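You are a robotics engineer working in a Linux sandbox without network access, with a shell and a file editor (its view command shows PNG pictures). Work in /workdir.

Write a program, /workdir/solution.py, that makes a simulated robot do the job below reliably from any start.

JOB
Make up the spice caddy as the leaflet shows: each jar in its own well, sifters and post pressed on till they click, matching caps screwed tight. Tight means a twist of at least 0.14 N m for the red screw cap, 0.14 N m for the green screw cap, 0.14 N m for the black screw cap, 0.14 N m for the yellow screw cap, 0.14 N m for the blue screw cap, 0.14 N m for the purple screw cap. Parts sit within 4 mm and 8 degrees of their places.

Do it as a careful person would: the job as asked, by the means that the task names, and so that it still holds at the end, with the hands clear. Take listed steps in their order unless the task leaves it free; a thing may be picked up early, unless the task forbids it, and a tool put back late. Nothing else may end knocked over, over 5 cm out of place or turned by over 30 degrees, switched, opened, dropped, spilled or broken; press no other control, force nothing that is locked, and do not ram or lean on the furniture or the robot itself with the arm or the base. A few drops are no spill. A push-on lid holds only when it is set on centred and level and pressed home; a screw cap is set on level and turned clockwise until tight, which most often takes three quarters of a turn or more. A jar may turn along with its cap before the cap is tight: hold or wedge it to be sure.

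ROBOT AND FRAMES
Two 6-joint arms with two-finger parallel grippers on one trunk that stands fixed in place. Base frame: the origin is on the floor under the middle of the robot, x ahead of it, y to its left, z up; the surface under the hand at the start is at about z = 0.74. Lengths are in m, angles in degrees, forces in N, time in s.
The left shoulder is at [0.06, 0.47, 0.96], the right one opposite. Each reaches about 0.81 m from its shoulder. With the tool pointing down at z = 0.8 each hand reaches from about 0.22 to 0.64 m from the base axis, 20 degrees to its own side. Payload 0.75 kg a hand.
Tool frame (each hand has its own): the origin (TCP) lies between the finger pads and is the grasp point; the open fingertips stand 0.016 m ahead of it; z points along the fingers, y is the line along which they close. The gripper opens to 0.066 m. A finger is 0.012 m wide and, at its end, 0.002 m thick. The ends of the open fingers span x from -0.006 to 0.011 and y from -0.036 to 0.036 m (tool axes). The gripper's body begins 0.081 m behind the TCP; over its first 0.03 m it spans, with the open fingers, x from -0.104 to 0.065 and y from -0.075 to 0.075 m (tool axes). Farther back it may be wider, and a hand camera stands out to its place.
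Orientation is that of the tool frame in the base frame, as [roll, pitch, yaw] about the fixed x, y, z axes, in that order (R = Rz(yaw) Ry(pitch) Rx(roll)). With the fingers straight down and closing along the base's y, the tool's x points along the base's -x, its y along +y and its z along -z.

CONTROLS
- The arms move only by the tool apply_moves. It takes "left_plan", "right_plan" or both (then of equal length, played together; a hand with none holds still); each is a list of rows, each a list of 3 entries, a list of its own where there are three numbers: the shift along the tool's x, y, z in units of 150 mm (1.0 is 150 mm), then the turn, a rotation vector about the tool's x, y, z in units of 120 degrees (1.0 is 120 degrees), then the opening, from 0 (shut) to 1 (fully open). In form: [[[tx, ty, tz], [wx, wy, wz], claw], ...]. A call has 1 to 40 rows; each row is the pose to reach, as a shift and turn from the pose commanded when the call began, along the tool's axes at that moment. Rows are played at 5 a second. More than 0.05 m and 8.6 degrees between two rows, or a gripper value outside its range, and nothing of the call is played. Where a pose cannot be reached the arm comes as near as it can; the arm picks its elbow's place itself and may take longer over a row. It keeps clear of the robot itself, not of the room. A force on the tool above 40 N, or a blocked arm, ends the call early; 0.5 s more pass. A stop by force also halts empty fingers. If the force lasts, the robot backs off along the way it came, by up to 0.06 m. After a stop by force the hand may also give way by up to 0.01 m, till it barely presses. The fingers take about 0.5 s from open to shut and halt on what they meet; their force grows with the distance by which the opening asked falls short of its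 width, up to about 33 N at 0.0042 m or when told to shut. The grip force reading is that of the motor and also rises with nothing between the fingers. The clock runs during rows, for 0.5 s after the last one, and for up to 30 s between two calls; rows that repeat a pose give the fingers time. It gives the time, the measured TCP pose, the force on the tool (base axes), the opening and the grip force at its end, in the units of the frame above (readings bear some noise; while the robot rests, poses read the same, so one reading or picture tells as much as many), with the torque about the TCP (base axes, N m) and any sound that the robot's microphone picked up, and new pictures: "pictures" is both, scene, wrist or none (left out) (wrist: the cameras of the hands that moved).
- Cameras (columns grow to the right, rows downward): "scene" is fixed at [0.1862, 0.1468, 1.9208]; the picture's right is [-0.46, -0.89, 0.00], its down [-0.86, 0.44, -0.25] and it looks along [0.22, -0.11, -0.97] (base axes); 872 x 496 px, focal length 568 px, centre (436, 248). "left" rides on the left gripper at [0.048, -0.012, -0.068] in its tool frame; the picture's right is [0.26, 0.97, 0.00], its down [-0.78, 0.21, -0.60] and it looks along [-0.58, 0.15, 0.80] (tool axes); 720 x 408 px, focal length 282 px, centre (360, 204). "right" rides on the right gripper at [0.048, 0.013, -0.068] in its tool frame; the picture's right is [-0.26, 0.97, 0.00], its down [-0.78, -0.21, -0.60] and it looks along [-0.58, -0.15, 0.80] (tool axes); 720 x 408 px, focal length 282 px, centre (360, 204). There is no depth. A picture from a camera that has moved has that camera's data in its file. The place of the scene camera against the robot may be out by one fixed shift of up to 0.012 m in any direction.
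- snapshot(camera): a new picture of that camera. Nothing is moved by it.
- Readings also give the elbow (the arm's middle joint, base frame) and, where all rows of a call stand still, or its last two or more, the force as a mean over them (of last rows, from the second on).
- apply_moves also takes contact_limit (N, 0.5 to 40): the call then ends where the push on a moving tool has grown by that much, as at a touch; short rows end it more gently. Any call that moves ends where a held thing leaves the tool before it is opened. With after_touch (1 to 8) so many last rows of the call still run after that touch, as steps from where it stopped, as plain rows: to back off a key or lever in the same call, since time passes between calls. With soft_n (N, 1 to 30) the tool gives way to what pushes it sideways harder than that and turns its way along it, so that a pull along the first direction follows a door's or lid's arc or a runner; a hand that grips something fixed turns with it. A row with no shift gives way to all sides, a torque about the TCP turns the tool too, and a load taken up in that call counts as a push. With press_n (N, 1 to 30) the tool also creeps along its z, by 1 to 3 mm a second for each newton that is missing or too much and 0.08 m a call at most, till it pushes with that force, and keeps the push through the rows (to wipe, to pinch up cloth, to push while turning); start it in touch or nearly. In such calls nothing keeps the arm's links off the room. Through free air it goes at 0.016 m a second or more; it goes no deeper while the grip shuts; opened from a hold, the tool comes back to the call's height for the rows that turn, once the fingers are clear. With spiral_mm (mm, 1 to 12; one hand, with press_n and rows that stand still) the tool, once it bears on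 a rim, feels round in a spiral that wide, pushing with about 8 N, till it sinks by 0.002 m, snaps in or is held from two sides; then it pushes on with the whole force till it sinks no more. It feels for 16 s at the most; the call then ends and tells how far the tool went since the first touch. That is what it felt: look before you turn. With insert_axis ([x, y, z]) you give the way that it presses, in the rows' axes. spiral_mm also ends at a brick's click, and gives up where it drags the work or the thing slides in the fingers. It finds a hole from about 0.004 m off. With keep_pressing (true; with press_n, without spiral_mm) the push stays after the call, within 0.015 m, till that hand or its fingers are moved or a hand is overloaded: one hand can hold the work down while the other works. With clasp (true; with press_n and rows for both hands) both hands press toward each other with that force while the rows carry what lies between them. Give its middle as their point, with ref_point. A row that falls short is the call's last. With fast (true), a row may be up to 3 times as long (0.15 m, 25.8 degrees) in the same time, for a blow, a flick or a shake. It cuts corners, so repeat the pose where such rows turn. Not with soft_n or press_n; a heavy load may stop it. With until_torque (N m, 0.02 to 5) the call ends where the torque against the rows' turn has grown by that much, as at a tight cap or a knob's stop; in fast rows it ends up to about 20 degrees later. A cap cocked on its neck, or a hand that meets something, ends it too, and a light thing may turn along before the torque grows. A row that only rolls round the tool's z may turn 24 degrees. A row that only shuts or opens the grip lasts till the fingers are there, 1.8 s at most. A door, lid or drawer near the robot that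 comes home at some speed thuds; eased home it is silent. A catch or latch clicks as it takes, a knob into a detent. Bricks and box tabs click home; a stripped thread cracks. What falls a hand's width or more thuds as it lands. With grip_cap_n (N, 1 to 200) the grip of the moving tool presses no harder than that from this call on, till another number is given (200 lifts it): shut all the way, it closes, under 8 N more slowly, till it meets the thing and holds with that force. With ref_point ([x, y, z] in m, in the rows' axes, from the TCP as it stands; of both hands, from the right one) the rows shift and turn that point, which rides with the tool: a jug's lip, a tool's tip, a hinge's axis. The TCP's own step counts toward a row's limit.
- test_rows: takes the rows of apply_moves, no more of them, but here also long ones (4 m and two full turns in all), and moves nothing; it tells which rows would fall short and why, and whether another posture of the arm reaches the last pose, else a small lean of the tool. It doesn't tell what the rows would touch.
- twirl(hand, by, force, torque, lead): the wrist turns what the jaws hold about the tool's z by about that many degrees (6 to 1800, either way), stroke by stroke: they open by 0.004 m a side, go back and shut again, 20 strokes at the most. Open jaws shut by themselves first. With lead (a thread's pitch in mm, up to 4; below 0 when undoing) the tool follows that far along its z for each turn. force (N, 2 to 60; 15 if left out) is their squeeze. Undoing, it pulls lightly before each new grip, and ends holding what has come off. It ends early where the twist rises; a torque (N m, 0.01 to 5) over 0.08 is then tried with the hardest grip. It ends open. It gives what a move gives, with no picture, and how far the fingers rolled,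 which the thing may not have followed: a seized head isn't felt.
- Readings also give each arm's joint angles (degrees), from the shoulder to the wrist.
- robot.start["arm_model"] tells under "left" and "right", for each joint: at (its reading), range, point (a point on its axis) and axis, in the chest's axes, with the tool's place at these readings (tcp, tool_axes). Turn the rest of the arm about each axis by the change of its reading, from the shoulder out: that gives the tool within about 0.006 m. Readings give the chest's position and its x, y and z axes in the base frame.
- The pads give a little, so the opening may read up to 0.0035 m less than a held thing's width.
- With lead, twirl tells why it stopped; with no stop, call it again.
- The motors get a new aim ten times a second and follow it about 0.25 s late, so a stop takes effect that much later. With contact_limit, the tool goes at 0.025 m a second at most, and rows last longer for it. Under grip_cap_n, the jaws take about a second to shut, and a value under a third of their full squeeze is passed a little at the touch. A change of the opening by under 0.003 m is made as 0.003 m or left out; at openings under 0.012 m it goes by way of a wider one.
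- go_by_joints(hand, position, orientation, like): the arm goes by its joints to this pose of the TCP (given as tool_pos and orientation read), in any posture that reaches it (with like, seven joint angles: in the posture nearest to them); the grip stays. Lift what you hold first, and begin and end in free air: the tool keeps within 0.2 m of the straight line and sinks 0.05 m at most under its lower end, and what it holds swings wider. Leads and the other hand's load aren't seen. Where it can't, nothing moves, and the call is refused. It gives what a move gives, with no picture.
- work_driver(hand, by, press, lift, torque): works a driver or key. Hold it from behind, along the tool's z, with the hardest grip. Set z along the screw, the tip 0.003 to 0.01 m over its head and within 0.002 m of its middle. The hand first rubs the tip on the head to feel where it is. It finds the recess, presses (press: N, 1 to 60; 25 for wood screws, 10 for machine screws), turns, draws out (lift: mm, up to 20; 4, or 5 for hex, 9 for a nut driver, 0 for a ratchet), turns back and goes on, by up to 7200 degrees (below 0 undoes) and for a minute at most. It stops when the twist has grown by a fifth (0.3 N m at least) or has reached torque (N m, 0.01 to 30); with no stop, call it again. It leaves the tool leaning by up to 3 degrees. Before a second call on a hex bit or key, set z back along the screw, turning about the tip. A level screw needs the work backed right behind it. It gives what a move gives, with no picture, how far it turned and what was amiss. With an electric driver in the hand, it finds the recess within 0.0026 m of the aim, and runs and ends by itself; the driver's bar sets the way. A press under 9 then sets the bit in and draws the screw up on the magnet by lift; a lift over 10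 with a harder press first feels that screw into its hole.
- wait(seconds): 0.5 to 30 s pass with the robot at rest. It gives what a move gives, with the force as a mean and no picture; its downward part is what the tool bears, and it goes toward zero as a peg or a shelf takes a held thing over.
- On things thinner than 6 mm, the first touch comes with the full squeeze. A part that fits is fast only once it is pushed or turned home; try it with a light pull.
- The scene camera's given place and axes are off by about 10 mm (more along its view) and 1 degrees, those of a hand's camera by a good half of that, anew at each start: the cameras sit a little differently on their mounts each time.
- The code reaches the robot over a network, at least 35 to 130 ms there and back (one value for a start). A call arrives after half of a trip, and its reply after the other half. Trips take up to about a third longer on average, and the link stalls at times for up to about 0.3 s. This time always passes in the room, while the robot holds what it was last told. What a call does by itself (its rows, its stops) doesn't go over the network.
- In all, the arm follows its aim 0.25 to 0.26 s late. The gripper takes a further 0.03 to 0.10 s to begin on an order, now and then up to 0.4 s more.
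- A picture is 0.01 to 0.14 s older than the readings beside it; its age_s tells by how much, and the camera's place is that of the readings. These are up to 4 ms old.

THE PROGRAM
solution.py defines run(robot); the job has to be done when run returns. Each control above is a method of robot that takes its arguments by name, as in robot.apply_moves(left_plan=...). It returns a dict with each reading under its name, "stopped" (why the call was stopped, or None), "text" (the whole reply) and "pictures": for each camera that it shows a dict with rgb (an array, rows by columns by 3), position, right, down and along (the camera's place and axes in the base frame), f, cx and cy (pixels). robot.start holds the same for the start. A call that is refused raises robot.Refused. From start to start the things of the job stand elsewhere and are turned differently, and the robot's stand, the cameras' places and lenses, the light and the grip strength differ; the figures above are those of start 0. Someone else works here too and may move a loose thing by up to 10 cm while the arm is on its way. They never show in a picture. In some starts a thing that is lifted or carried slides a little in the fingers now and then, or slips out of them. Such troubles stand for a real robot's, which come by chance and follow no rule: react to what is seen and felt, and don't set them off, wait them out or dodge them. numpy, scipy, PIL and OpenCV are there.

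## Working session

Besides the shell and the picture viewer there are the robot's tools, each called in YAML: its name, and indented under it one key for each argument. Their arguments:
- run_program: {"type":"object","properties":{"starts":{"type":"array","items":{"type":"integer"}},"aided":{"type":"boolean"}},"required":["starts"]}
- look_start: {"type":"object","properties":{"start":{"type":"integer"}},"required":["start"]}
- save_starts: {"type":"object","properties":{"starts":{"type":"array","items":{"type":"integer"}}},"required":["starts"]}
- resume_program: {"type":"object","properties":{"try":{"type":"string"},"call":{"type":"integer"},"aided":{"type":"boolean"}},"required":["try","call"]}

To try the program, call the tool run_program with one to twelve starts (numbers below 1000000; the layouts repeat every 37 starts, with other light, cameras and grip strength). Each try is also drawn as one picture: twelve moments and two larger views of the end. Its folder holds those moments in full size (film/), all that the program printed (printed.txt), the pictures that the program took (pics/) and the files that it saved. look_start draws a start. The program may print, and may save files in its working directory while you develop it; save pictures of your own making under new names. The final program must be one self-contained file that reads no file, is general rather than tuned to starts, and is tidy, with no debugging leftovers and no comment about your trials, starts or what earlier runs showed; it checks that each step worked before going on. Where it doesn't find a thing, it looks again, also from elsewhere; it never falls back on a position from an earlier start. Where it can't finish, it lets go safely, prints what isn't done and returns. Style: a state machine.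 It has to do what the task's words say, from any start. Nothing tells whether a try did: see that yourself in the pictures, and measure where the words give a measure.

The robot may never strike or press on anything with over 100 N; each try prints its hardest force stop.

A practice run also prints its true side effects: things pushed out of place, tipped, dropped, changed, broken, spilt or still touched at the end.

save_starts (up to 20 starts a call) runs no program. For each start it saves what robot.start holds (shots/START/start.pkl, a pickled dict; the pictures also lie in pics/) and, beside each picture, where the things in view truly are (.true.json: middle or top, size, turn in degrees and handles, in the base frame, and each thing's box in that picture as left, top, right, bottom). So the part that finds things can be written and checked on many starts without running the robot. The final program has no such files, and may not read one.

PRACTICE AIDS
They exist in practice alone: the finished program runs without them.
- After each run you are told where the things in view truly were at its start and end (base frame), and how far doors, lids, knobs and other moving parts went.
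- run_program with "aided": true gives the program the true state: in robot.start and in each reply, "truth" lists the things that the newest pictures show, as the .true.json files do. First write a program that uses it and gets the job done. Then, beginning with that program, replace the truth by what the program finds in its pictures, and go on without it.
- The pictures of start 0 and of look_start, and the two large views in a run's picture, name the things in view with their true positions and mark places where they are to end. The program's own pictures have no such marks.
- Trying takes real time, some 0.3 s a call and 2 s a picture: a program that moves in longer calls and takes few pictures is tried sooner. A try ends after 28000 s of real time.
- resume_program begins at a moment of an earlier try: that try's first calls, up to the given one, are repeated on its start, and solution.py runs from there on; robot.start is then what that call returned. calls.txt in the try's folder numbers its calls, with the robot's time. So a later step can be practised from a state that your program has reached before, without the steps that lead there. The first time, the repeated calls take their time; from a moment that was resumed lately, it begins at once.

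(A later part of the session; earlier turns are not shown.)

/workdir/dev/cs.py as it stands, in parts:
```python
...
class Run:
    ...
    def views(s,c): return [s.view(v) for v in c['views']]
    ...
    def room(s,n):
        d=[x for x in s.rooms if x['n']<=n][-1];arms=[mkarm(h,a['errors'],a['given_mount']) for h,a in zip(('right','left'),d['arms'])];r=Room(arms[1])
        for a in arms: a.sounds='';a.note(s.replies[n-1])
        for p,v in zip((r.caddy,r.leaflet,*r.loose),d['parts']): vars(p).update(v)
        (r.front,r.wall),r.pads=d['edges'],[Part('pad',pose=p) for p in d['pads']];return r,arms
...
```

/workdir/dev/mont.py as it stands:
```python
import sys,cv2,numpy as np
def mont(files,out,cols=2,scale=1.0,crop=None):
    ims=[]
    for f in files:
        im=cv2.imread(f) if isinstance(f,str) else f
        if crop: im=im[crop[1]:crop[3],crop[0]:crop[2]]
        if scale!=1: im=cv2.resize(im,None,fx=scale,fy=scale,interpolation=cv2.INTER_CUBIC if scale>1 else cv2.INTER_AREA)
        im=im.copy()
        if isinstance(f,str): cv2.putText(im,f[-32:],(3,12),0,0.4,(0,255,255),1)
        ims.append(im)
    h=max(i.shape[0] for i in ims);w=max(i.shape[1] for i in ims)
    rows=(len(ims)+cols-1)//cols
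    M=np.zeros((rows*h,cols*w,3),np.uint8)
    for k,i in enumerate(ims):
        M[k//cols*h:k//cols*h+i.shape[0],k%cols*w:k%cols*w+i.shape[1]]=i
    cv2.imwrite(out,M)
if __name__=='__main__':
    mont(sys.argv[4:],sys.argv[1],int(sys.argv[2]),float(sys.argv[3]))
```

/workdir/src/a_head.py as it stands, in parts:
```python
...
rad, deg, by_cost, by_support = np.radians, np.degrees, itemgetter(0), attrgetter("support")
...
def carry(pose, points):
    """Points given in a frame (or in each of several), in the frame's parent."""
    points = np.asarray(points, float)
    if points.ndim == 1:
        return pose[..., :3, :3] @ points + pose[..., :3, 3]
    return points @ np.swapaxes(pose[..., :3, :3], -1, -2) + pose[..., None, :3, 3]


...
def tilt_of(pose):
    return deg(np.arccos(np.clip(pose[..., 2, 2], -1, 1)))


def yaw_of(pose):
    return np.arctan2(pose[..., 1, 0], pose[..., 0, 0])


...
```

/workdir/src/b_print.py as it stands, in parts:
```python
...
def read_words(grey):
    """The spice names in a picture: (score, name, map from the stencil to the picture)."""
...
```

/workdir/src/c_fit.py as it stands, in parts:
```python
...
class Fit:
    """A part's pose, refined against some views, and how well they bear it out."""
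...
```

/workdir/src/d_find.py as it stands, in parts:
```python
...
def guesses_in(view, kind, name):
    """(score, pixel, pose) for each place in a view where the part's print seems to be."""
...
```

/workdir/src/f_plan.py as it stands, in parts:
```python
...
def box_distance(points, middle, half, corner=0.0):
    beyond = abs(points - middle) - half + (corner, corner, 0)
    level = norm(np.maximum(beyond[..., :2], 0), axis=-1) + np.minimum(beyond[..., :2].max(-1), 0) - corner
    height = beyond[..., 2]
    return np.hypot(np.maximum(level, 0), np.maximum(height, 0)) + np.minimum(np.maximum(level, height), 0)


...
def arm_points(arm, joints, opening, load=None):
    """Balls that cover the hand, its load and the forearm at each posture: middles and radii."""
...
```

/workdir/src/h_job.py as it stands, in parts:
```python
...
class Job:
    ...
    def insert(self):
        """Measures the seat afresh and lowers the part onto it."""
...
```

```bash
cd /workdir && cat src/d_find.py; cat dev/cs.py; ls runs/025_start225 runs/025_start225/pics | head -30
```

```text
# ---------------------------------------------------------------- finding parts

def word_poses(view, kind, name, homography, level):
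    """Poses of a part that put its print where a word is seen, given the print's direction that runs level."""
    layout = next(layout for word, layout in prints_of(kind, name) if word == name)[:3] @ turn(2, level)
    homography, pitch, reach = homography @ turn(2, level), norm(layout[:, 0]), 0.6 * stencil(name)[1][0]
    rays = view.rays(mapped(homography, [(-reach, 0), (reach, 0)]))
    if rays[:, 2].max() > -0.1:
        return []
    first, last = rays / -rays[:, 2:]
    middle = view.camera[:3, 3] + (first + last) * reach * pitch / norm(last - first)
    across, slopes = unit(last - first), rad(np.arange(-45, 136, 3))[:, None]
    downs = np.cos(slopes) * np.cross(across, UP) - np.sin(slopes) * UP
    pixels = view.project(inv(view.camera), np.r_[[middle], middle + downs * pitch])
    miss = norm(pixels[1:] - pixels[0] - homography[:2, 1], axis=1) / norm(homography[:2, 1])
    likely = (miss < 0.35) & (miss <= np.roll(miss, 1)) & (miss < np.roll(miss, -1))
    if kind != "jar":
        likely &= slopes[:, 0] < rad(50)
    a, b = unit(layout[:, :2].T)
    on_part = inv(frame(np.c_[a, b, np.cross(a, b)], layout[:, 2]))
    return [frame(np.c_[across, down, np.cross(across, down)], middle) @ on_part for down in downs[likely]]


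def explained(view, pixel, parts):
    """Whether a print of one of the parts lies at this pixel."""
    spots = [(p.pose @ layout)[:3, 2] for p in parts for _, layout in prints_of(p.kind, p.name)]
    return bool(spots) and norm(view.project(inv(view.camera), spots) - pixel, axis=1).min() < 7


def level_map(view, middle, pitch, half):
    """The map from a level grid round a point to the picture, and which cells are seen well."""
    layout = print_at(middle, (1, 0, 0), (0, 1, 0), pitch)
    homography = view.lens @ inv(view.camera)[:3] @ layout
    x, y, z = middle - view.camera[:3, 3]
    x, y = x + pitch * np.arange(-half[0], half[0] + 1), y + pitch * np.arange(-half[1], half[1] + 1)[:, None]
    ahead = x * view.camera[0, 2] + y * view.camera[1, 2] + z * view.camera[2, 2] > 0
    return homography, ahead & (x * x + y * y < 3 * z * z) & (cut_out(view.free * 255, homography, half) > 250)


def peaks_in(scores, least, apart):
    """Rows and columns of the local maxima above least, the best first."""
    tops = np.argwhere((scores > least) & (scores >= cv2.dilate(scores, np.ones((apart, apart)))))
    return tops[np.argsort(-scores[tuple(tops.T)])]


def sifter_guesses(view):
    """(score, pixel, pose) for each dark spot that eight others surround evenly, at whatever slant."""
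    shade = np.log(cv2.GaussianBlur(view.grey, (3, 3), 0.5) + 0.004)
    dark = cv2.morphologyEx(shade, cv2.MORPH_BLACKHAT, np.ones((13, 13)))
    cores = np.uint8(dark > np.maximum(0.35, 0.5 * cv2.dilate(dark, np.ones((5, 5)))))
    _, _, stats, spots = cv2.connectedComponentsWithStats(cores, connectivity=4)
    spots, guesses = spots[(stats[:, 4] > 2) & (stats[:, 2:4].max(1) < 24)], []
    for middle in spots if len(spots) > 8 else ():
        ring = (spots - middle)[np.argsort(norm(spots - middle, axis=1))[1:9]]
        round_ring = ring @ np.linalg.cholesky(inv(ring.T @ ring / 4 + 0.01 * np.eye(2))) @ (1, -1j)
        order = np.argsort(np.angle(round_ring))
        score = abs(np.fft.fft(round_ring[order])[1]) / 8
        if score > 0.99:
            holes = np.c_[DOT_SPOTS / 1000, np.full(9, SIFTER_TOP)]
            _, turns, origins, _ = cv2.solvePnPGeneric(holes, np.r_[[middle], middle + ring[order]], view.lens, None,
                                                       flags=cv2.SOLVEPNP_IPPE)
            poses = [view.camera @ from_twist(np.r_[spin, origin].ravel()) for spin, origin in zip(turns, origins)]
            guesses += [(pose[2, 2] + ring.std() / 10, middle, pose) for pose in poses if np.isfinite(pose).all()]
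    return guesses


def guesses_in(view, kind, name):
    """(score, pixel, pose) for each place in a view where the part's print seems to be."""
    if kind == "sifter":
        view.dots = sifter_guesses(view) if view.dots is None else view.dots
        return view.dots
    view.words = read_words(view.grey) if view.words is None else view.words
    return [(score - (level > 0), homography[:2, 2], pose)
            for score, word, homography in view.words if word == name or kind == "caddy"
            for level in rad(range(0, 360, 360 if kind == "caddy" else 45))
            for pose in word_poses(view, kind, word, homography, level)]


def credible(fit):
    """Whether the fit is that of a real part which rests on something."""
    return (fit.witnesses >= 2 and fit.outline > 0.56 and (fit.prints > 0.7 or fit.kind == "post")
            and -0.005 < floor_of(fit.kind, fit.pose) < 0.135)


def find_caddy(view):
    """The fit of the caddy to one view, or None."""
    for _, _, pose in guesses_in(view, "caddy", ""):
        fit = Fit([view], "caddy", "", pose, (25, 10, 3))
        if fit.prints > 2.4:
            return fit
    return None


def find_by_print(views, kind, name, others):
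    """The best supported fit of a jar, cap or sifter that is none of the other parts."""
    guesses = sorted(((score, view, pixel, pose) for view in views
                      for score, pixel, pose in guesses_in(view, kind, name)), key=lambda g: -g[0])
    fits, tried = [], 0
    for _, view, pixel, pose in guesses:
        if not -0.03 < floor_of(kind, pose) < 0.14 or explained(view, pixel, others + fits):
            continue
        fit = Fit([view], kind, name, pose, (4, 3))
        if fit.prints > 0.4:
            tried += 1
            fit = Fit(views, kind, name, fit.pose, (14, 6, 3, 2))
            apart = [norm(centre_of(kind, fit.pose) - centre_of(p.kind, p.pose)) for p in others]
            if credible(fit) and min(apart, default=1) > 0.02:
                fits.append(fit)
        if tried > 12 or (fits and kind == "sifter"):
            break
    return max(fits, key=by_support, default=None)


MAP_MIDDLE, MAP_PITCH, MAP_HALF = np.array([0.52, 0.1]), 0.004, (100, 180)


def table_map(views, height, parts, edges=None):
    """Log colours of a level plane: the median of the views, without the parts and cut to the table."""
    layers = []
    for view in views:
        homography, seen = level_map(view, np.r_[MAP_MIDDLE, TABLE + height], MAP_PITCH, MAP_HALF)
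        covered = np.zeros_like(view.free)
        for part in parts:
            pixels = view.project(inv(view.camera) @ part.pose, hull_of(part.kind))
            cv2.fillConvexPoly(covered, cv2.convexHull(np.int32(pixels)), 255)
        layer = np.minimum(cut_out(cv2.blur(view.rgb, (3, 3)), homography, MAP_HALF), 254)
        layer[~seen | (cut_out(covered, homography, MAP_HALF) > 0)] = 255
        layers.append(layer)
    layers = np.sort(layers, 0)
    count = (layers < 255).sum(0, keepdims=True)
    colours = np.take_along_axis(layers, np.maximum(count - 1, 0) // 2, 0)[0]
    blank = count[0, :, :, 0] == 0
    if edges:
        y, x = (np.indices(blank.shape).T * MAP_PITCH + (MAP_MIDDLE - np.multiply(MAP_HALF, MAP_PITCH))[::-1]).T
        blank |= (x < edges[0]) | (y > edges[1] + 0.01) | (y < edges[1] - TABLE_WIDTH + 0.02)
    colours[blank] = np.median(colours[~blank], 0)
    return np.log(np.float32(colours) + 3)


def best_places(image, yaws, score_of, count, apart):
    """The (score, pose on the table) at which score_of peaks on the table map, turned by each yaw."""
    half, maps = (max(MAP_HALF),) * 2, []
    for yaw in yaws:
        to_map = slide(*MAP_HALF) @ turn(2, yaw)
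        turned = cv2.warpAffine(image, (to_map @ slide(-half[0], -half[1]))[:2], (2 * half[0] + 1,) * 2,
                                flags=cv2.INTER_LINEAR | cv2.WARP_INVERSE_MAP, borderMode=cv2.BORDER_REPLICATE)
        maps.append(cut_out(score_of(turned), slide(*half) @ turn(2, -yaw), MAP_HALF))
    best, which = np.max(maps, 0), np.argmax(maps, 0)
    return [(best[row, column],
             frame(turn(2, yaws[which[row, column]]),
                   np.r_[MAP_MIDDLE + (np.array([column, row]) - MAP_HALF) * MAP_PITCH, TABLE]))
            for row, column in peaks_in(best, 0, apart)[:count]]


def patch(image, x, y, size_x, size_y):
    """At each cell, the mean over a rectangle whose middle lies (x, y) m away."""
    x, y, size_x, size_y = np.int32(np.round(np.array([x, y, size_x, size_y]) / MAP_PITCH))
    return np.roll(cv2.blur(image, (size_x | 1, size_y | 1)), (-y, -x), (0, 1))


def find_table_edges(views, parts):
    """The x of the table's front edge and the y of the wall at its left, which its right edge tells too."""
    colours = table_map(views, 0, parts)
    wood = colours[..., 0] - colours[..., 2]
    ahead, leftward = np.median(np.diff(wood[70:290], axis=1), 0), np.median(np.diff(wood[:, 50:150], axis=0), 1)
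    edges = []
    for axis, low, high, steps in ((0, 0.13, 0.38, ahead),
                                   (1, 0.56, 0.81, np.roll(leftward, round(TABLE_WIDTH / MAP_PITCH)) - leftward)):
        places = MAP_MIDDLE[axis] + (np.arange(len(steps)) + 0.5 - MAP_HALF[axis]) * MAP_PITCH
        steps = np.maximum(steps, 1e-6) * ((places > low) & (places < high))
        top = np.convolve(steps, (1, 1, 1), "same").argmax()
        edges.append(np.average(places[top - 1:top + 2], weights=steps[top - 1:top + 2]))
    return edges


def find_pads(colours):
    """The poses of the mat and the board, which the parts may lie on."""
    def framed(image):
        sides = [patch(image, *(out * (PAD_HALF + 0.005)), *size) - patch(image, *(out * (PAD_HALF - 0.005)), *size)
                 for out in np.r_[np.eye(2), -np.eye(2)] for size in [(1 - abs(out)) * PAD_HALF * 1.8]]
        return sum(np.sqrt(norm(side, axis=2)) for side in sides) / 4
    hues = colours - 0.6 * colours.mean(2, keepdims=True)
    return [pose for score, pose in best_places(hues, rad(np.arange(-21, 22, 1.5)), framed, 2, 111) if score > 0.3]


def find_leaflet(colours):
    """The pose of the middle of the leaflet's lower edge."""
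    def pale_behind(image):
        return patch(image, 0.005, 0, 0, 2 * LEAFLET_HALF[1]) - patch(image, -0.005, 0, 0, 2 * LEAFLET_HALF[1])
    places = best_places(colours[..., 2] - 0.7 * colours[..., 0], rad(np.arange(-21, 22, 1.5)), pale_behind, 30, 21)
    return next((pose for _, pose in places if 0.6 < pose[0, 3] < 0.88 and -0.2 < pose[1, 3] < 0.25), None)


def fit_post(views, guesses):
    """The best fit of the post from some guesses, each taken either way round."""
    about = frame(turn(0, np.pi), UP * POST_TOP)
    for reaches in ((10, 8, 6, 4, 3), (6, 4, 3, 2)):
        best = max((Fit(views, "post", "", pose, reaches) for guess in guesses for pose in (guess, guess @ about)),
                   key=by_support)
        guesses = [best.pose @ shift(z=along) for along in (-0.005, 0.005)]
    return best


def find_post(views, others, edges):
    """The best supported fit of the post, found as a lying dumbbell or a raised knob, redder than the table."""
    def dumbbell(image):
        inside = (patch(image, 0, 0, 0.09, 0.012) + patch(image, 0.058, 0, 0.026, 0.026)
                  + patch(image, -0.058, 0, 0.026, 0.026))
        around = sum(patch(image, 0, 0.022 * side, 0.09, 0.008) + patch(image, 0.088 * side, 0, 0.02, 0.026)
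                     for side in (1, -1))
        return inside / 3 - around / 4

    def knob(image):
        return patch(image, 0, 0, 0.022, 0.022) - patch(image, 0, 0, 0.08, 0.08)

    lying = [frame(turn(1, np.pi / 2), UP * 0.02) @ shift(z=along - POST_TOP / 2) for along in (-0.014, 0, 0.014)]
    stances = (0.022, range(0, 180, 5), dumbbell, lying), (0.133, [0], knob, [shift(z=PAD / 2)])
    for height, yaws, shape, guesses in stances:
        colours = table_map(views, height, others, edges)
        redness = colours[..., 0] - colours[..., 1]
        redness = np.clip((redness - np.median(redness) - 0.03) / 0.1, 0, 1)
        for _, place in best_places(redness, rad(yaws), shape, 3, 9):
            near = sorted(views, key=lambda v: norm(carry(v.camera, UP * 0.15) - place[:3, 3]))[:10]
            best = fit_post(near, place @ guesses)
            if credible(best):
                return best
    return None
"""offline access to the fit cases of runs"""
import pickle,sys,time,glob,re,json
from types import SimpleNamespace as NS
sys.path.insert(0,'/workdir/dev')
from mont import mont
D=lambda *a:0
for f in sorted(glob.glob('/workdir/src/*.py')): exec(compile(open(f).read(),f,'exec'))
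np.set_printoptions(suppress=True,linewidth=200)
ST=pickle.load(open('/workdir/shots/0/start.pkl','rb'));COL=dict(zip(SPICES,'purple blue yellow black green red'.split()))
def mkarm(side,errors,given):
    a=Arm.__new__(Arm);a.side,a.shoulder,a.errors,a.given_mount,a.blur,a.held,a.claw,a.shunned=side,SHOULDERS[side],errors,given,.8,None,1,[];a.wedging=False;return a
class Run:
    def __init__(s,d):
        s.d=d;x=pickle.load(open(f'/workdir/runs/{d}/dump.pkl','rb'));s.x=x;s.cases,s.replies,s.rooms=x['cases'],x['replies'],x['rooms'];s.off={}
        s.files=sorted(glob.glob(f'/workdir/runs/{d}/pics/*t.json'),key=lambda f:int(f.split('/')[-1].split('_')[0]));s.num=np.array([int(f.split('/')[-1].split('_')[0]) for f in s.files])
        s.keys=np.array([j['position']+j['along']+j['right'] for f in s.files for j in [json.load(open(f))]])
    def match(s,n,side,read,given):
        C=forward(side,read)@given;e=abs(s.keys-np.r_[C[:3,3],C[:3,2],C[:3,0]])@np.repeat([1,.1,.1],3)+1e-6*abs(s.num-n);return e.argmin(),e.min()
    def pic(s,*a): return cv2.imread(s.files[s.match(*a)[0]][:-4]+'png')[...,::-1]
    def view(s,v):
        n,side,read,width,err,given,K,free=v;a=mkarm(side,err,given);a.read,a.width=read,width
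        o=View(a,dict(rgb=s.pic(n,side,read,given),f=K[0,0],cx=K[0,2]+.5,cy=K[1,2]+.5));o.n=n
        if free is not None: o.free=cv2.imdecode(free,0)
        return o
    def views(s,c): return [s.view(v) for v in c['views']]
    def span(s,a,b):
        ref={v[1]:v for c in s.cases for v in c['views']};out=[];T={}
        for side in ref:
            arm=mkarm(side,0,0);arm.sounds='';rd=[]
            for r in s.replies: arm.note(r);rd.append((arm.read,arm.width))
            C=forward(side,np.array([x[0] for x in rd]))@ref[side][5];T[side]=rd,np.c_[C[:,:3,3],C[:,:3,2],C[:,:3,0]]
        for k,f in enumerate(s.files):
            side='left' if 'left' in f else 'right';rd,K=T[side];e=abs(K-s.keys[k])@np.repeat([1,.1,.1],3);e[s.num[k]:]=9;n=e.argmin()+1
            if s.num[k] and a<=n<=b: out.append(s.view((n,side,*rd[n-1],*ref[side][4:7],None)))
        return out
    def room(s,n):
        d=[x for x in s.rooms if x['n']<=n][-1];arms=[mkarm(h,a['errors'],a['given_mount']) for h,a in zip(('right','left'),d['arms'])];r=Room(arms[1])
        for a in arms: a.sounds='';a.note(s.replies[n-1])
        for p,v in zip((r.caddy,r.leaflet,*r.loose),d['parts']): vars(p).update(v)
        (r.front,r.wall),r.pads=d['edges'],[Part('pad',pose=p) for p in d['pads']];return r,arms
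    def truth(s,c,pose):
        kind,name=c['kind'],c['name'];key={'caddy':'spice caddy','jar':f'square {name.lower()} jar','sifter':'sifter','post':'post'}.get(kind) or COL[name]+' screw cap'
        p=carry(pose,UP*.029) if kind=='caddy' else centre_of(kind,pose);ts=[t for t in s.replies[c['views'][-1][0]-1].get('truth',[]) if key in t['name']]
        t=min(ts,key=lambda t:norm(t['centre']-p),default=None)
        return (p-t['centre'],t) if t and norm(p-t['centre'])<.012 else (None,None)
    def fit(s,c,views=None,**k):
        c=dict(c,**k);return best_fit(views or s.views(c),NS(**c),c['priors'],c['reach'],c['spread'],c['axes'])
def crop(v,pose,kind,size=300,half=None,text='',ev=None):
    C=inv(v.camera)@pose;c=v.project(C,[UP*HEIGHTS[kind]/2])[0];r=min(260,(half or max(HEIGHTS[kind]*.62,.03))*282/carry(C,UP*HEIGHTS[kind]/2)[2]);k=size/2/r
    A=np.array([[k,0,size/2-k*c[0]],[0,k,size/2-k*c[1]]]);im=cv2.warpAffine(v.rgb[...,::-1],A,(size,size),flags=cv2.INTER_CUBIC)
    im=np.uint8(np.clip(im*(230/max(60,np.percentile(im,99))),0,255))
    if kind!='caddy':
        for p in v.project(C,outline_of(kind,inv(C)[:3,3])[0])@A[:,:2].T+A[:,2]: cv2.circle(im,(round(p[0]),round(p[1])),1,(0,255,0),-1)
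    cv2.putText(im,text,(3,14),0,.45,(0,255,255));return im
runs/025_start225:
calls.txt
dump.pkl
film
film.png
log.txt
pics
printed.txt
solution.py

runs/025_start225/pics:
000_left.json
000_left.png
000_right.json
000_right.png
000_scene.json
000_scene.png
003_right.json
003_right.png
006_right.json
006_right.png
009_right.json
009_right.png
011_right.json
011_right.png
014_right.json
014_right.png
018_right.json
018_right.png
023_right.json
```

```bash
cd /workdir && cat src/b_print.py; cat dev/tail.py
```

```text
# ---------------------------------------------------------------- prints

# Bold sans capitals: the advance and the pen's strokes, in hundredths of the type size.
LETTERS = {
    "A": (72.2, "8,-4 35,72 37,72 64,-4|19,23 53,23"),
    "D": (72.2, "14,-4 14,72|14,63 36,63 48,60 57,51 61,35 57,19 48,9 37,5 14,5"),
    "E": (66.7, "14,-4 14,72|14,64 56,64|14,35 53,35|14,5 58,5"),
    "H": (72.2, "14,-4 14,72|58,-4 58,72|14,35 58,35"),
    "I": (27.8, "14,-4 14,72"),
    "K": (72.2, "14,-4 14,72|16,25 64,72|34,36 66,-4"),
    "L": (61.1, "14,-4 14,72|14,5 53,5"),
    "M": (83.3, "13,-4 13,72 18,72 42,2 65,72 70,72 70,-4"),
    "N": (72.2, "13,-4 13,72 59,-4 59,72"),
    "O": (77.8, "39,64 53,61 63,50 66,35 63,19 53,8 39,5 25,8 15,19 12,35 15,50 25,61 39,64"),
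    "P": (66.7, "14,-4 14,72|14,63 39,63 50,60 56,52 56,42 50,33 39,30 14,30"),
    "R": (72.2, "14,-4 14,72|14,63 43,63 54,60 59,52 59,44 53,35 42,32 14,32|43,30 64,-4"),
    "S": (66.7, "54,53 48,61 34,64 20,62 12,53 15,44 25,38 44,33 53,27 56,18 49,8 34,4 19,7 10,16"),
    "T": (61.1, "30.5,-4 30.5,64|6,64 55,64"),
    "U": (72.2, "13,72 13,26 16,14 25,7 36,5 47,7 56,14 59,26 59,72"),
    "Y": (66.7, "7,72 33,31 60,72|33,31 33,-4"),
}
KERNED, KERNING, LETTER_HEIGHT = ("PA", "TA", "LT"), 7.4, 68.8
CAMERA_BLUR, DARK_WORD = 0.8, "MUSTARD"
DOTS, DOT_RADIUS, DOT_SPINS = "DOTS", 1.9, rad(np.arange(0, 45, 7.5))
DOT_SPOTS = np.r_[[(0, 0)], turn(2, np.arange(8) * np.pi / 4)[:, :2, 0] * 9.16]


@lru_cache(None)
def artwork(name):
    """A word in 200 px type, or the sifter's holes at 10 px a mm, light for light, centred."""
    if name == DOTS:
        art = np.full((281, 281), 255, np.uint8)
        for x, y in DOT_SPOTS * 10:
            cv2.circle(art, (round(140 + x), round(140 + y)), round(DOT_RADIUS * 10), 0, -1)
        return art
    strokes, pen = [], 0.0
    for i, letter in enumerate(name):
        advance, path = LETTERS[letter]
        strokes += [np.array([p.split(",") for p in stroke.split()], float) + (pen, 0)
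                    for stroke in path.split("|")]
        pen += advance - KERNING * (name[i:i + 2] in KERNED)
    half = np.array([round(pen) + 40, 130])
    art = np.zeros(2 * half[::-1] + 1, np.uint8)
    lines = [np.int32(np.round((s - (pen / 2, LETTER_HEIGHT / 2)) * (2, -2) + half)) for s in strokes]
    cv2.polylines(art, lines, False, 255, 26)
    art[abs(np.arange(len(art)) - half[1]) > LETTER_HEIGHT] = 0
    return 255 - art if name == DARK_WORD else art


@lru_cache(None)
def stencil(name):
    """The artwork at a tenth of its size, and the half extent of the part worth comparing."""
    art = cv2.GaussianBlur(np.float32(artwork(name)), (0, 0), 4)
    rows, columns = (np.array(art.shape) // 2) % 10
    small = np.ascontiguousarray(art[rows::10, columns::10])
    return small, np.array([12, 12] if name == DOTS else [small.shape[1] // 2 - 2, 9])


def slide(x, y):
    return np.array([[1.0, 0, x], [0, 1, y], [0, 0, 1]])


def mapped(homography, points):
    out = np.asarray(points, float) @ homography[:, :2].T + homography[:, 2]
    return out[..., :2] / out[..., 2:]


def cut_out(image, homography, half):
    """The part of the image that the homography puts within half of a plane's origin."""
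    size = tuple(int(2 * h + 1) for h in half)
    return cv2.warpPerspective(image, homography @ slide(-half[0], -half[1]), size,
                               flags=cv2.INTER_LINEAR | cv2.WARP_INVERSE_MAP)


def as_seen(name, homography):
    """The stencil, blurred as the camera blurs it under this view."""
    sheet, half = stencil(name)
    ends = mapped(homography, [(0, 0), (1, 0), (0, 1)])
    taps = grid(np.arange(-7, 8), np.arange(-7, 8))[:, ::-1] @ (ends[1:] - ends[0])
    kernel = np.exp(-(taps ** 2).sum(1) / (2 * CAMERA_BLUR ** 2)).reshape(15, 15)
    return middle_of(cv2.filter2D(sheet, -1, kernel / kernel.sum()), half)


def dark_spots(image):
    """How much darker than their surroundings small spots are, whatever the shading; softened."""
    around = cv2.morphologyEx(image, cv2.MORPH_CLOSE, cv2.getStructuringElement(cv2.MORPH_ELLIPSE, (7, 7)))
    return cv2.GaussianBlur(np.minimum(1 - image / (around + 1e-6), 0.6), (0, 0), 0.8)


def ground_of(image, name):
    """An image of a word without its strokes."""
    return cv2.morphologyEx(image, cv2.MORPH_CLOSE if name == DARK_WORD else cv2.MORPH_OPEN, np.ones((9, 9))) + 1e-3


def middle_of(image, half):
    row, column = np.array(image.shape[:2]) // 2
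    return image[row - half[1]:row + half[1] + 1, column - half[0]:column + half[0] + 1]


def standardised(rows):
    rows = np.float32(rows).reshape(len(rows), -1)
    return unit(rows - rows.mean(1, keepdims=True))


def peak_of(scores):
    """The best score and its place (x, y), to a fraction of a cell."""
    _, best, _, (x, y) = cv2.minMaxLoc(scores)
    if not (0 < x < scores.shape[1] - 1 and 0 < y < scores.shape[0] - 1):
        return 0.0, np.array([x, y], float)
    before, after = scores[[y, y - 1], [x - 1, x]], scores[[y, y + 1], [x + 1, x]]
    return best, (x, y) + 0.5 * (before - after) / (before + after - 2 * best - 1e-9)


STRIP = (24, 6)


@lru_cache(None)
def word_bank():
    """Every word as it may look in a strip cut along a blob: slanted, stretched, upside down."""
    strips, keys = [], []
    for name, flip, slant, length, offset in itertools.product(
            SPICES, (1, -1), np.linspace(-1.2, 1.2, 9), (39, 41.5, 44), (-0.8, 0, 0.8)):
        sheet, half = stencil(name)
        to_sheet = np.array([[flip * 2 * (half[0] - 2.5) / length, flip * slant * 2, 0],
                             [0, flip * 2, 0], [0, 0, 1]]) @ slide(offset, 0)
        soft = cv2.GaussianBlur(np.pad(sheet, 30, "edge"), (0, 0), half[0] / 28, sigmaY=1.8)
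        strips.append(cut_out(soft, slide(*np.array(soft.shape[::-1]) // 2) @ to_sheet, STRIP))
        keys.append((name, inv(to_sheet)))
    return standardised(strips), keys


def long_blobs(grey):
    """Maps from a strip to each light or dark blob that is shaped like a word."""
    blobs, finder = [], cv2.MSER_create(2, 20, 1200, 0.6)
    for blur, step in ((0.9, 1), (1.7, 1), (3.0, 2), (5.0, 3)):
        soft = cv2.GaussianBlur(grey, (0, 0), blur)[::step, ::step]
        regions = list(finder.detectRegions(np.uint8(255 * np.sqrt(soft / soft.max())))[0])
        darker = cv2.morphologyEx(np.log(soft + 0.002), cv2.MORPH_BLACKHAT, cv2.getStructuringElement(2, (13, 13)))
        for least in (0.1, 0.18, 0.3):
            _, labels, boxes, _ = cv2.connectedComponentsWithStats(np.uint8(darker > least), connectivity=4)
            regions += [np.argwhere(labels[y:y + h, x:x + w].T == k) + (x, y)
                        for k, (x, y, w, h, area) in enumerate(boxes) if 40 < area < 600]
        for pixels in regions:
            middle, axes, spread = cv2.PCACompute2(np.float32(pixels) * step, None)
            length, height = np.sqrt(12 * np.maximum(spread.ravel(), 0))
            if length > 14 and 2.3 * height < length < 16 * height:
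                (x, y), (c, s) = middle[0], axes[0]
                blobs.append(np.array([[c, -s, x], [s, c, y], [0, 0, 1]]) @ np.diag([length / 42, height / 7.5, 1]))
    return blobs


def read_words(grey):
    """The spice names in a picture: (score, name, map from the stencil to the picture)."""
    blobs, (bank, keys), words = long_blobs(grey), word_bank(), []
    if not blobs:
        return words
    scores = standardised([cut_out(grey, blob, STRIP) for blob in blobs]) @ bank.T
    scores = scores.reshape(len(blobs), len(SPICES), -1)
    tried = []
    for flat in np.argsort(-scores.max(2), axis=None):
        i, j = divmod(flat, len(SPICES))
        if scores[i, j].max() < 0.68 or len(tried) > 150:
            break
        near = [k for k, spot in tried if abs(spot - blobs[i][:2, 2]).max() < 5]
        if near.count(j) >= 2 or len(near) >= 5:
            continue
        tried.append((j, blobs[i][:2, 2]))
        name, to_strip = keys[j * scores.shape[2] + scores[i, j].argmax()]
        words.append(aligned_word(grey, name, blobs[i] @ to_strip))
    kept = []
    for word in sorted(words, key=lambda w: -w[0]):
        least = 0.48 if word[1] == DARK_WORD else 0.62
        if word[0] > least and all(norm(word[2][:2, 2] - k[2][:2, 2]) > 8 for k in kept):
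            kept.append(word)
    return kept


def aligned_word(grey, name, homography):
    """Aligns a word with the picture; the score is for the letters, not for the bar they form."""
    half = stencil(name)[1]
    try:
        _, warp = cv2.findTransformECC(
            as_seen(name, homography), cut_out(grey, homography, half + 8),
            np.float32(slide(8, 8)[:2]), cv2.MOTION_AFFINE, (3, 15, 1e-3), None, 1)
    except cv2.error:
        return 0.0, name, homography
    homography = homography @ slide(*(-half - 8)) @ np.vstack([warp, (0, 0, 1)]) @ slide(*half)
    pair = np.float32([as_seen(name, homography), cut_out(grey, homography, half)])
    whole, letters = standardised(pair), pair[:, :, 5:-5]
    letters = standardised(letters - letters.mean(2, keepdims=True))
    return float(min(whole[0] @ whole[1], letters[0] @ letters[1])), name, homography




# ======== development harness (not part of the final program)
import pickle as _pk, time as _tm, traceback as _tb, resource as _rs
np.set_printoptions(suppress=True, linewidth=220)
_S = dict(n=0, t=0, truth={}, log=None, cases=[], replies=[], room=None)
_COL = dict(zip(SPICES, 'purple blue yellow black green red'.split()))


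def _true(kind, name, pose):
    key = {'caddy': 'spice caddy', 'jar': f'square {name.lower()} jar', 'sifter': 'sifter', 'post': 'post'}.get(kind) or _COL.get(name, '') + ' screw cap'
    c = carry(pose, UP * .029) if kind == 'caddy' else centre_of(kind, pose)
    ts = [t for t in _S['truth'] if key in t['name']]
    if not ts: return ''
    t = min(ts, key=lambda t: norm(t['centre'] - c))
    return ' err%s tt%d' % (((c - t['centre']) * 1e3).round().astype(int), t['tilt'])


def _fmt(a):
    if isinstance(a, Fit):
        return 'p%.1f/%.1f o%.2f/%d w%d %s t%.1f' % (a.prints, a.prints_due, a.outline, a.edges_due, a.witnesses, centre_of(a.kind, a.pose).round(4), tilt_of(a.pose)) + _true(a.kind, a.name, a.pose) + ' #%d' % getattr(a, 'case', -1)
    if isinstance(a, Room):
        return '\n' + '\n'.join(f'      {p} {p.centre.round(3)} t{tilt_of(p.pose):.0f}' + _true(p.kind, p.name, p.pose) for p in a.things() if p.kind != 'leaflet')
    return str(a)


def D(*a):
    if a[0] == 'TROUBLE': _S['tr'] = _S.get('tr', 0) + 1
    print(_S['n'], '%.0f' % _S['t'], *map(_fmt, a), file=_S['log'], flush=True)


_vinit = View.__init__
def _vi(s, arm, picture):
    _vinit(s, arm, picture); s.n = _S['n']
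View.__init__ = _vi
_bf = best_fit
def best_fit(views, part, priors, reach, spread, axes=None):
    f = _bf(views, part, priors, reach, spread, axes); f.case = len(_S['cases'])
    _S['cases'].append(dict(kind=part.kind, name=part.name, priors=np.array(priors), reach=reach, spread=spread, axes=axes, pose=f.pose,
                            views=[(v.n, v.arm.side, v.read, v.width, v.arm.errors, v.arm.given_mount, v.lens, cv2.imencode('.png', v.free)[1]) for v in views]))
    return f
_jinit = Job.__init__
def _ji(s, robot):
    _jinit(s, robot); _S['job'] = s
Job.__init__ = _ji


class _Rb:
    def __init__(s, r): s.r, s.start, s.Refused = r, r.start, r.Refused
    def apply_moves(s, **k):
        if _tm.time() - _T0 > LIMIT or _S['n'] > STOP or _S.get('tr', 0) > 20: raise TimeoutError('dev limit')
        r = s.r.apply_moves(**k); _S['n'] += 1; _S['t'] = r['time']
        if r.get('truth'): _S['truth'] = r['truth']
        _S['replies'].append({a: b for a, b in r.items() if a not in ('pictures', 'text')})
        if r.get('heard') or r['stopped']: D('   !!', r.get('heard'), r['stopped'])
        return r


def _dump():
    j = _S['job']; r = j.room
    _pk.dump(dict(cases=_S['cases'], replies=_S['replies'], rooms=_S.setdefault('rooms', [])), open('dump.pkl', 'wb'))


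_choose = Job.choose
def choose(s):
    r = s.room
    _S.setdefault('rooms', []).append(dict(n=_S['n'], mapped=s.mapped, parts=[dict(vars(p)) for p in (r.caddy, r.leaflet, *r.loose)], edges=(r.front, r.wall), pads=[p.pose for p in r.pads], at_work=[a.side for a in s.scout.at_work],
                                           arms=[{k: v for k, v in vars(a).items() if k in ('errors', 'given_mount', 'aim', 'bias', 'read', 'claw')} for a in s.arms]))
    _dump()
    return _choose(s)
Job.choose = choose
_run = run
RESUME = None
_T0, LIMIT, STOP = _tm.time(), 5400, 3000


def _restore(s):
    d = [x for x in _pk.load(open(f'/workdir/runs/{RESUME[0]}/dump.pkl', 'rb'))['rooms'] if x['n'] == RESUME[1]][0]; r = s.room
    for p, v in zip((r.caddy, r.leaflet, *r.loose), d['parts']): vars(p).update(v)
    for a, v in zip(s.arms, d['arms']): vars(a).update(v)
    (r.front, r.wall), r.pads, s.mapped = d['edges'], [Part('pad', pose=p) for p in d['pads']], d['mapped']
    s.scout.at_work = {a for a in s.arms if a.side in d['at_work']}; _S['n'] = RESUME[1]


def run(robot):
    _S['log'] = open('log.txt', 'w'); t0 = _tm.time(); rb = _Rb(robot)
    if RESUME:
        rb.start = dict(rb.start, pictures=_pk.load(open('/workdir/shots/0/start.pkl', 'rb'))['pictures'])
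        def _jr(s, robot): _ji(s, robot); _restore(s)
        Job.__init__ = _jr
    try: _run(rb)
    except Exception:
        D(_tb.format_exc()); print(_tb.format_exc()[-100:])
    finally:
        D('END real %.0f cpu %.0f rss %.0f' % (_tm.time() - t0, _tm.process_time(), _rs.getrusage(0).ru_maxrss / 1e3)); _dump()
```

```bash
cd /workdir && cat > dev/r30.py <<'E'
import sys; sys.path.insert(0,'/workdir')
from dev.cs import *
R=Run('025_start225')
ims=[]
for k in (33,37,43,72,74,80):
    c=R.cases[k]; vs=R.views(c); v=vs[-1]
    ws=read_words(v.grey)
    print(k, v.n, [(round(s,2),w,h[:2,2].round().tolist()) for s,w,h in ws])
    for sc,px,pose in guesses_in(v,'caddy',''):
        fit=Fit([v],'caddy','',pose,(25,10,3)); print('   guess',round(sc,2),px.round(),pose[:3,3].round(3),round(tilt_of(pose)),'->',fit.prints,fit.prints_due,fit.pose[:3,3].round(3),round(deg(yaw_of(fit.pose))))
    im=v.rgb[...,::-1].copy(); im[v.free==0]//=2; ims.append(im)
    print([ (t['centre'],t.get('turn'),t.get('yaw')) for t in R.replies[v.n-1].get('truth',[]) if t['name']=='spice caddy'])
cv2.imwrite('v/q.png',np.vstack([np.hstack(ims[i:i+2]) for i in (0,2,4)]))
E
python3 dev/r30.py
```

```text
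33 252 [(0.63, 'THYME', [504.0, 255.0])]
[([0.401, 0.177, 0.769], None, -86.0)]
37 256 [(0.63, 'PEPPER', [233.0, 53.0]), (0.5, 'MUSTARD', [212.0, 348.0])]
   guess 0.63 [233.  53.] [0.41  0.178 0.747] 3 -> 0.5 0.5 [0.41  0.179 0.747] -86
[([0.401, 0.177, 0.769], None, -86.0)]
43 265 [(0.74, 'THYME', [469.0, 176.0]), (0.64, 'THYME', [155.0, 112.0])]
   guess 0.64 [155. 112.] [ 0.963 -0.045  0.71 ] 42 -> 0 0 [ 0.963 -0.045  0.71 ] -37
[([0.401, 0.177, 0.769], None, -86.0)]
72 318 [(0.94, 'THYME', [669.0, 236.0]), (0.88, 'MUSTARD', [385.0, 107.0]), (0.84, 'PEPPER', [561.0, 200.0]), (0.67, 'MUSTARD', [354.0, 99.0])]
   guess 0.94 [669. 236.] [ 0.235 -0.065  0.632] 0 -> 0 0 [ 0.235 -0.065  0.632] 92
   guess 0.84 [561. 200.] [0.408 0.179 0.741] 0 -> 0 0 [0.408 0.179 0.741] -86
[([0.401, 0.177, 0.769], None, -86.0)]
74 320 [(0.91, 'ONION', [283.0, 386.0]), (0.88, 'MUSTARD', [385.0, 107.0]), (0.72, 'THYME', [465.0, 155.0]), (0.71, 'THYME', [98.0, 95.0]), (0.69, 'PAPRIKA', [539.0, 130.0]), (0.6, 'MUSTARD', [354.0, 99.0])]
   guess 0.91 [283. 386.] [ 0.255 -0.233  0.648] 0 -> 1.0 1.0 [ 0.255 -0.233  0.647] 46
   guess 0.71 [98. 95.] [ 0.511  0.358 -0.044] 24 -> 0 0 [ 0.511  0.358 -0.044] 6
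   guess 0.69 [539. 130.] [ 0.681 -0.434  0.606] 9 -> 0 0 [ 0.681 -0.434  0.606] 97
[([0.401, 0.177, 0.769], None, -86.0)]
80 328 [(0.87, 'MUSTARD', [385.0, 108.0])]
[([0.401, 0.177, 0.769], None, -86.0)]
```

View /workdir/v/q.png

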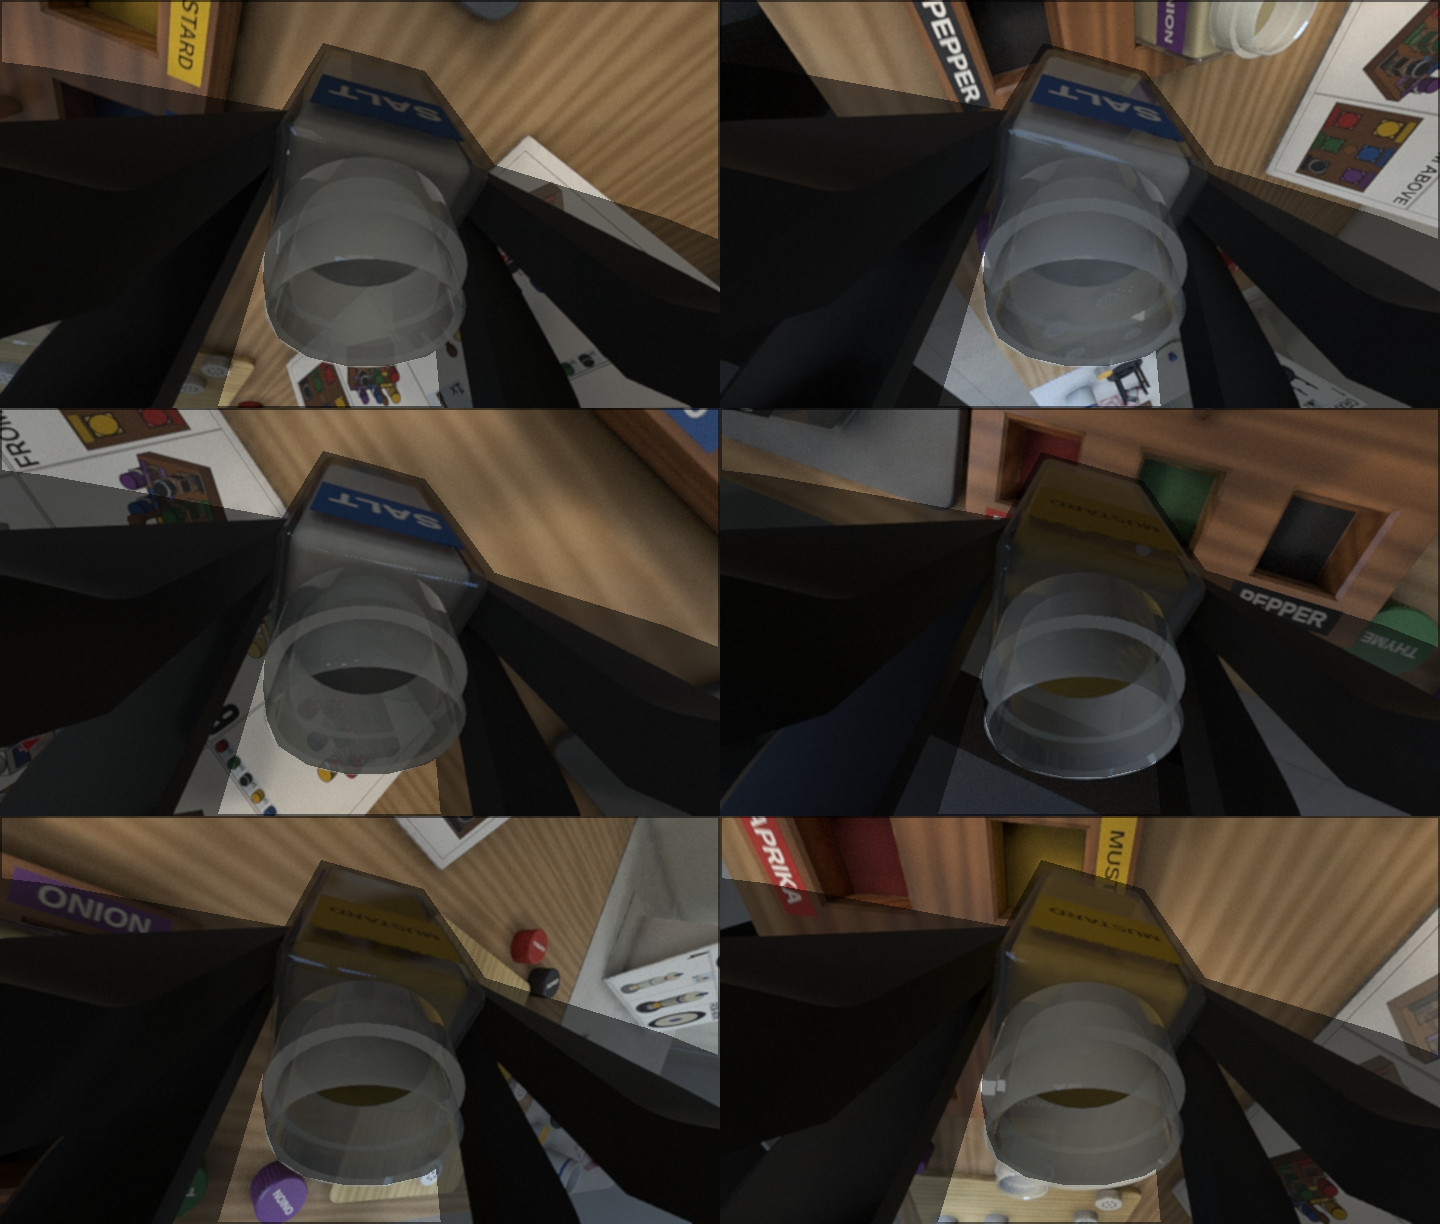

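```bash
cd /workdir && cat > dev/r31.py <<'E'
import sys; sys.path.insert(0,'/workdir')
from dev.cs import *
R=Run('025_start225')
for n in range(244,256):
    r=R.replies[n-1]
    print(n,r['left_tool_pos'],r['left_orientation'],r['left_contact_force'],[ (t['centre']) for t in r.get('truth',[]) if t['name']=='spice caddy'])
R=Run('025_start218')
ns=[i+1 for i,r in enumerate(R.replies) if r['stopped']]
print(ns)
for n in range(ns[0]-4,ns[0]+8):
    r=R.replies[n-1]; room,arms=R.room(n); a=arms[1]
    pts,rad_=arm_points(a,a.read[None],a.width)
    d=box_distance(pts[0],(room.front, room.wall, 1.015), (0.265, 0.052, 0.02))-rad_
    w=room.wall+.004-pts[0][:,1]-rad_
    k=d.argmin();j=w.argmin()
    print(n,a.pose[:3,3].round(3),deg(a.read).round(),r['left_contact_force'],r['left_ft_torque'],bool(r['stopped']),'sill',d[k].round(3),carry(inv(a.pose),pts[0][k]).round(3),pts[0][k].round(3),'wall',w[j].round(3),carry(inv(a.pose),pts[0][j]).round(3))
print(a.pose.round(2))
E
python3 dev/r31.py
```

```text
244 [0.4892, 0.1871, 0.8215] [-179.3, -1.0, 91.9] [-1.5, 2.0, 1.9] [[0.445, 0.18, 0.769]]
245 [0.4908, 0.1858, 0.8215] [-179.7, -0.7, 91.9] [1.1, -0.9, 2.3] [[0.445, 0.18, 0.769]]
246 [0.4907, 0.1859, 0.8215] [-179.7, -0.7, 91.9] [-3.5, 2.6, 1.6] [[0.445, 0.18, 0.769]]
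247 [0.4909, 0.186, 0.8404] [-179.4, -1.0, 91.9] [1.3, -0.1, -6.3] [[0.445, 0.18, 0.769]]
248 [0.4909, 0.186, 0.8408] [-179.4, -1.0, 91.9] [1.6, 0.0, -6.1] [[0.445, 0.18, 0.769]]
249 [0.3528, 0.2025, 0.9057] [-145.1, 8.9, 131.8] [6.2, -3.8, -3.7] [[0.401, 0.177, 0.769]]
250 [0.3516, 0.2024, 0.906] [-144.9, 8.9, 132.0] [5.9, -4.1, -4.3] [[0.401, 0.177, 0.769]]
251 [0.5602, 0.2767, 0.8806] [178.7, -1.1, 106.1] [-8.9, 3.7, -2.6] [[0.401, 0.177, 0.769]]
252 [0.561, 0.2771, 0.8807] [178.5, -1.3, 106.0] [-10.2, 3.8, -2.2] [[0.401, 0.177, 0.769]]
253 [0.5527, 0.2144, 0.875] [-172.0, 10.5, 142.0] [10.3, -4.4, -1.6] [[0.401, 0.177, 0.769]]
254 [0.5525, 0.2142, 0.8748] [-171.9, 10.5, 142.2] [11.5, -4.3, -2.7] [[0.401, 0.177, 0.769]]
255 [0.3485, 0.0854, 0.8986] [158.6, -2.5, 71.9] [1.1, -0.3, 1.4] [[0.401, 0.177, 0.769]]
[315, 316, 318, 320, 321, 323, 325, 327, 329, 331, 333, 335, 337, 339, 341, 343]
311 [0.359 0.609 0.809] [  11.   10.  141.   70.   24. -114.] [-2.4, -1.8, 2.6] [0.05, 0.1, 0.02] False sill 0.016 [-0.104  0.023 -0.137] [0.347 0.64  0.979] wall 0.041 [-0.104  0.023 -0.098]
312 [0.359 0.61  0.808] [  11.   11.  140.   70.   24. -114.] [-3.9, -2.6, 2.8] [0.1, 0.17, 0.14] False sill 0.016 [-0.104  0.023 -0.137] [0.347 0.64  0.979] wall 0.04 [-0.104  0.023 -0.098]
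313 [0.358 0.611 0.833] [  11.    5.  140.   60.   27. -103.] [-0.5, -0.4, -6.1] [-0.02, -0.05, -0.03] False sill 0.0 [-0.104  0.023 -0.137] [0.344 0.641 1.004] wall 0.039 [-0.104  0.023 -0.098]
314 [0.358 0.611 0.834] [  11.    5.  140.   60.   27. -103.] [-0.6, 0.1, -6.0] [-0.05, -0.09, -0.01] False sill 0.0 [-0.104  0.023 -0.137] [0.344 0.642 1.004] wall 0.039 [-0.104  0.023 -0.098]
315 [0.347 0.595 0.847] [ 11.   1. 140.  42.  29. -78.] [3.7, 1.1, -3.7] [-0.34, 0.44, -0.02] True sill 0.006 [-0.104  0.023 -0.137] [0.352 0.636 1.015] wall 0.048 [-0.104  0.023 -0.098]
316 [0.347 0.594 0.846] [ 11.   1. 140.  42.  29. -79.] [1.3, 0.2, -1.4] [0.02, 0.21, -0.01] True sill 0.006 [-0.104  0.023 -0.137] [0.352 0.635 1.015] wall 0.048 [-0.104  0.023 -0.098]
317 [0.346 0.594 0.845] [ 11.   1. 140.  41.  29. -77.] [-1.1, -2.4, 0.7] [0.05, 0.02, 0.03] False sill 0.006 [-0.104  0.023 -0.137] [0.352 0.636 1.013] wall 0.048 [-0.104  0.023 -0.098]
318 [0.332 0.59  0.849] [ 11.  -1. 139.  34.  34. -69.] [2.0, 1.6, -3.6] [-0.27, 0.25, -0.03] True sill 0.006 [-0.104  0.023 -0.137] [0.352 0.636 1.015] wall 0.049 [-0.104  0.023 -0.098]
319 [0.344 0.594 0.846] [ 11.   0. 140.  41.  29. -77.] [0.9, -1.3, -2.0] [-0.04, 0.26, -0.06] False sill 0.006 [-0.104  0.023 -0.137] [0.351 0.636 1.015] wall 0.048 [-0.104  0.023 -0.098]
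320 [0.332 0.59  0.849] [ 12.  -1. 140.  34.  34. -69.] [2.2, 0.6, -2.5] [-0.22, 0.39, -0.05] True sill 0.006 [-0.104  0.023 -0.137] [0.35  0.636 1.015] wall 0.048 [-0.104  0.023 -0.098]
321 [0.332 0.589 0.848] [ 11.  -1. 140.  35.  33. -71.] [-0.3, 0.8, -2.5] [0.01, -0.06, -0.07] True sill 0.007 [-0.104  0.023 -0.137] [0.349 0.635 1.015] wall 0.049 [-0.104  0.023 -0.098]
322 [0.33  0.59  0.847] [ 12.  -1. 140.  34.  34. -68.] [-2.7, 0.0, -0.1] [-0.05, -0.06, -0.03] False sill 0.005 [-0.104  0.023 -0.137] [0.351 0.637 1.012] wall 0.048 [-0.104  0.023 -0.098]
[[-0.54 -0.83  0.12  0.33]
 [-0.77  0.55  0.33  0.59]
 [-0.34  0.09 -0.93  0.85]
 [ 0.    0.    0.    1.  ]]
```

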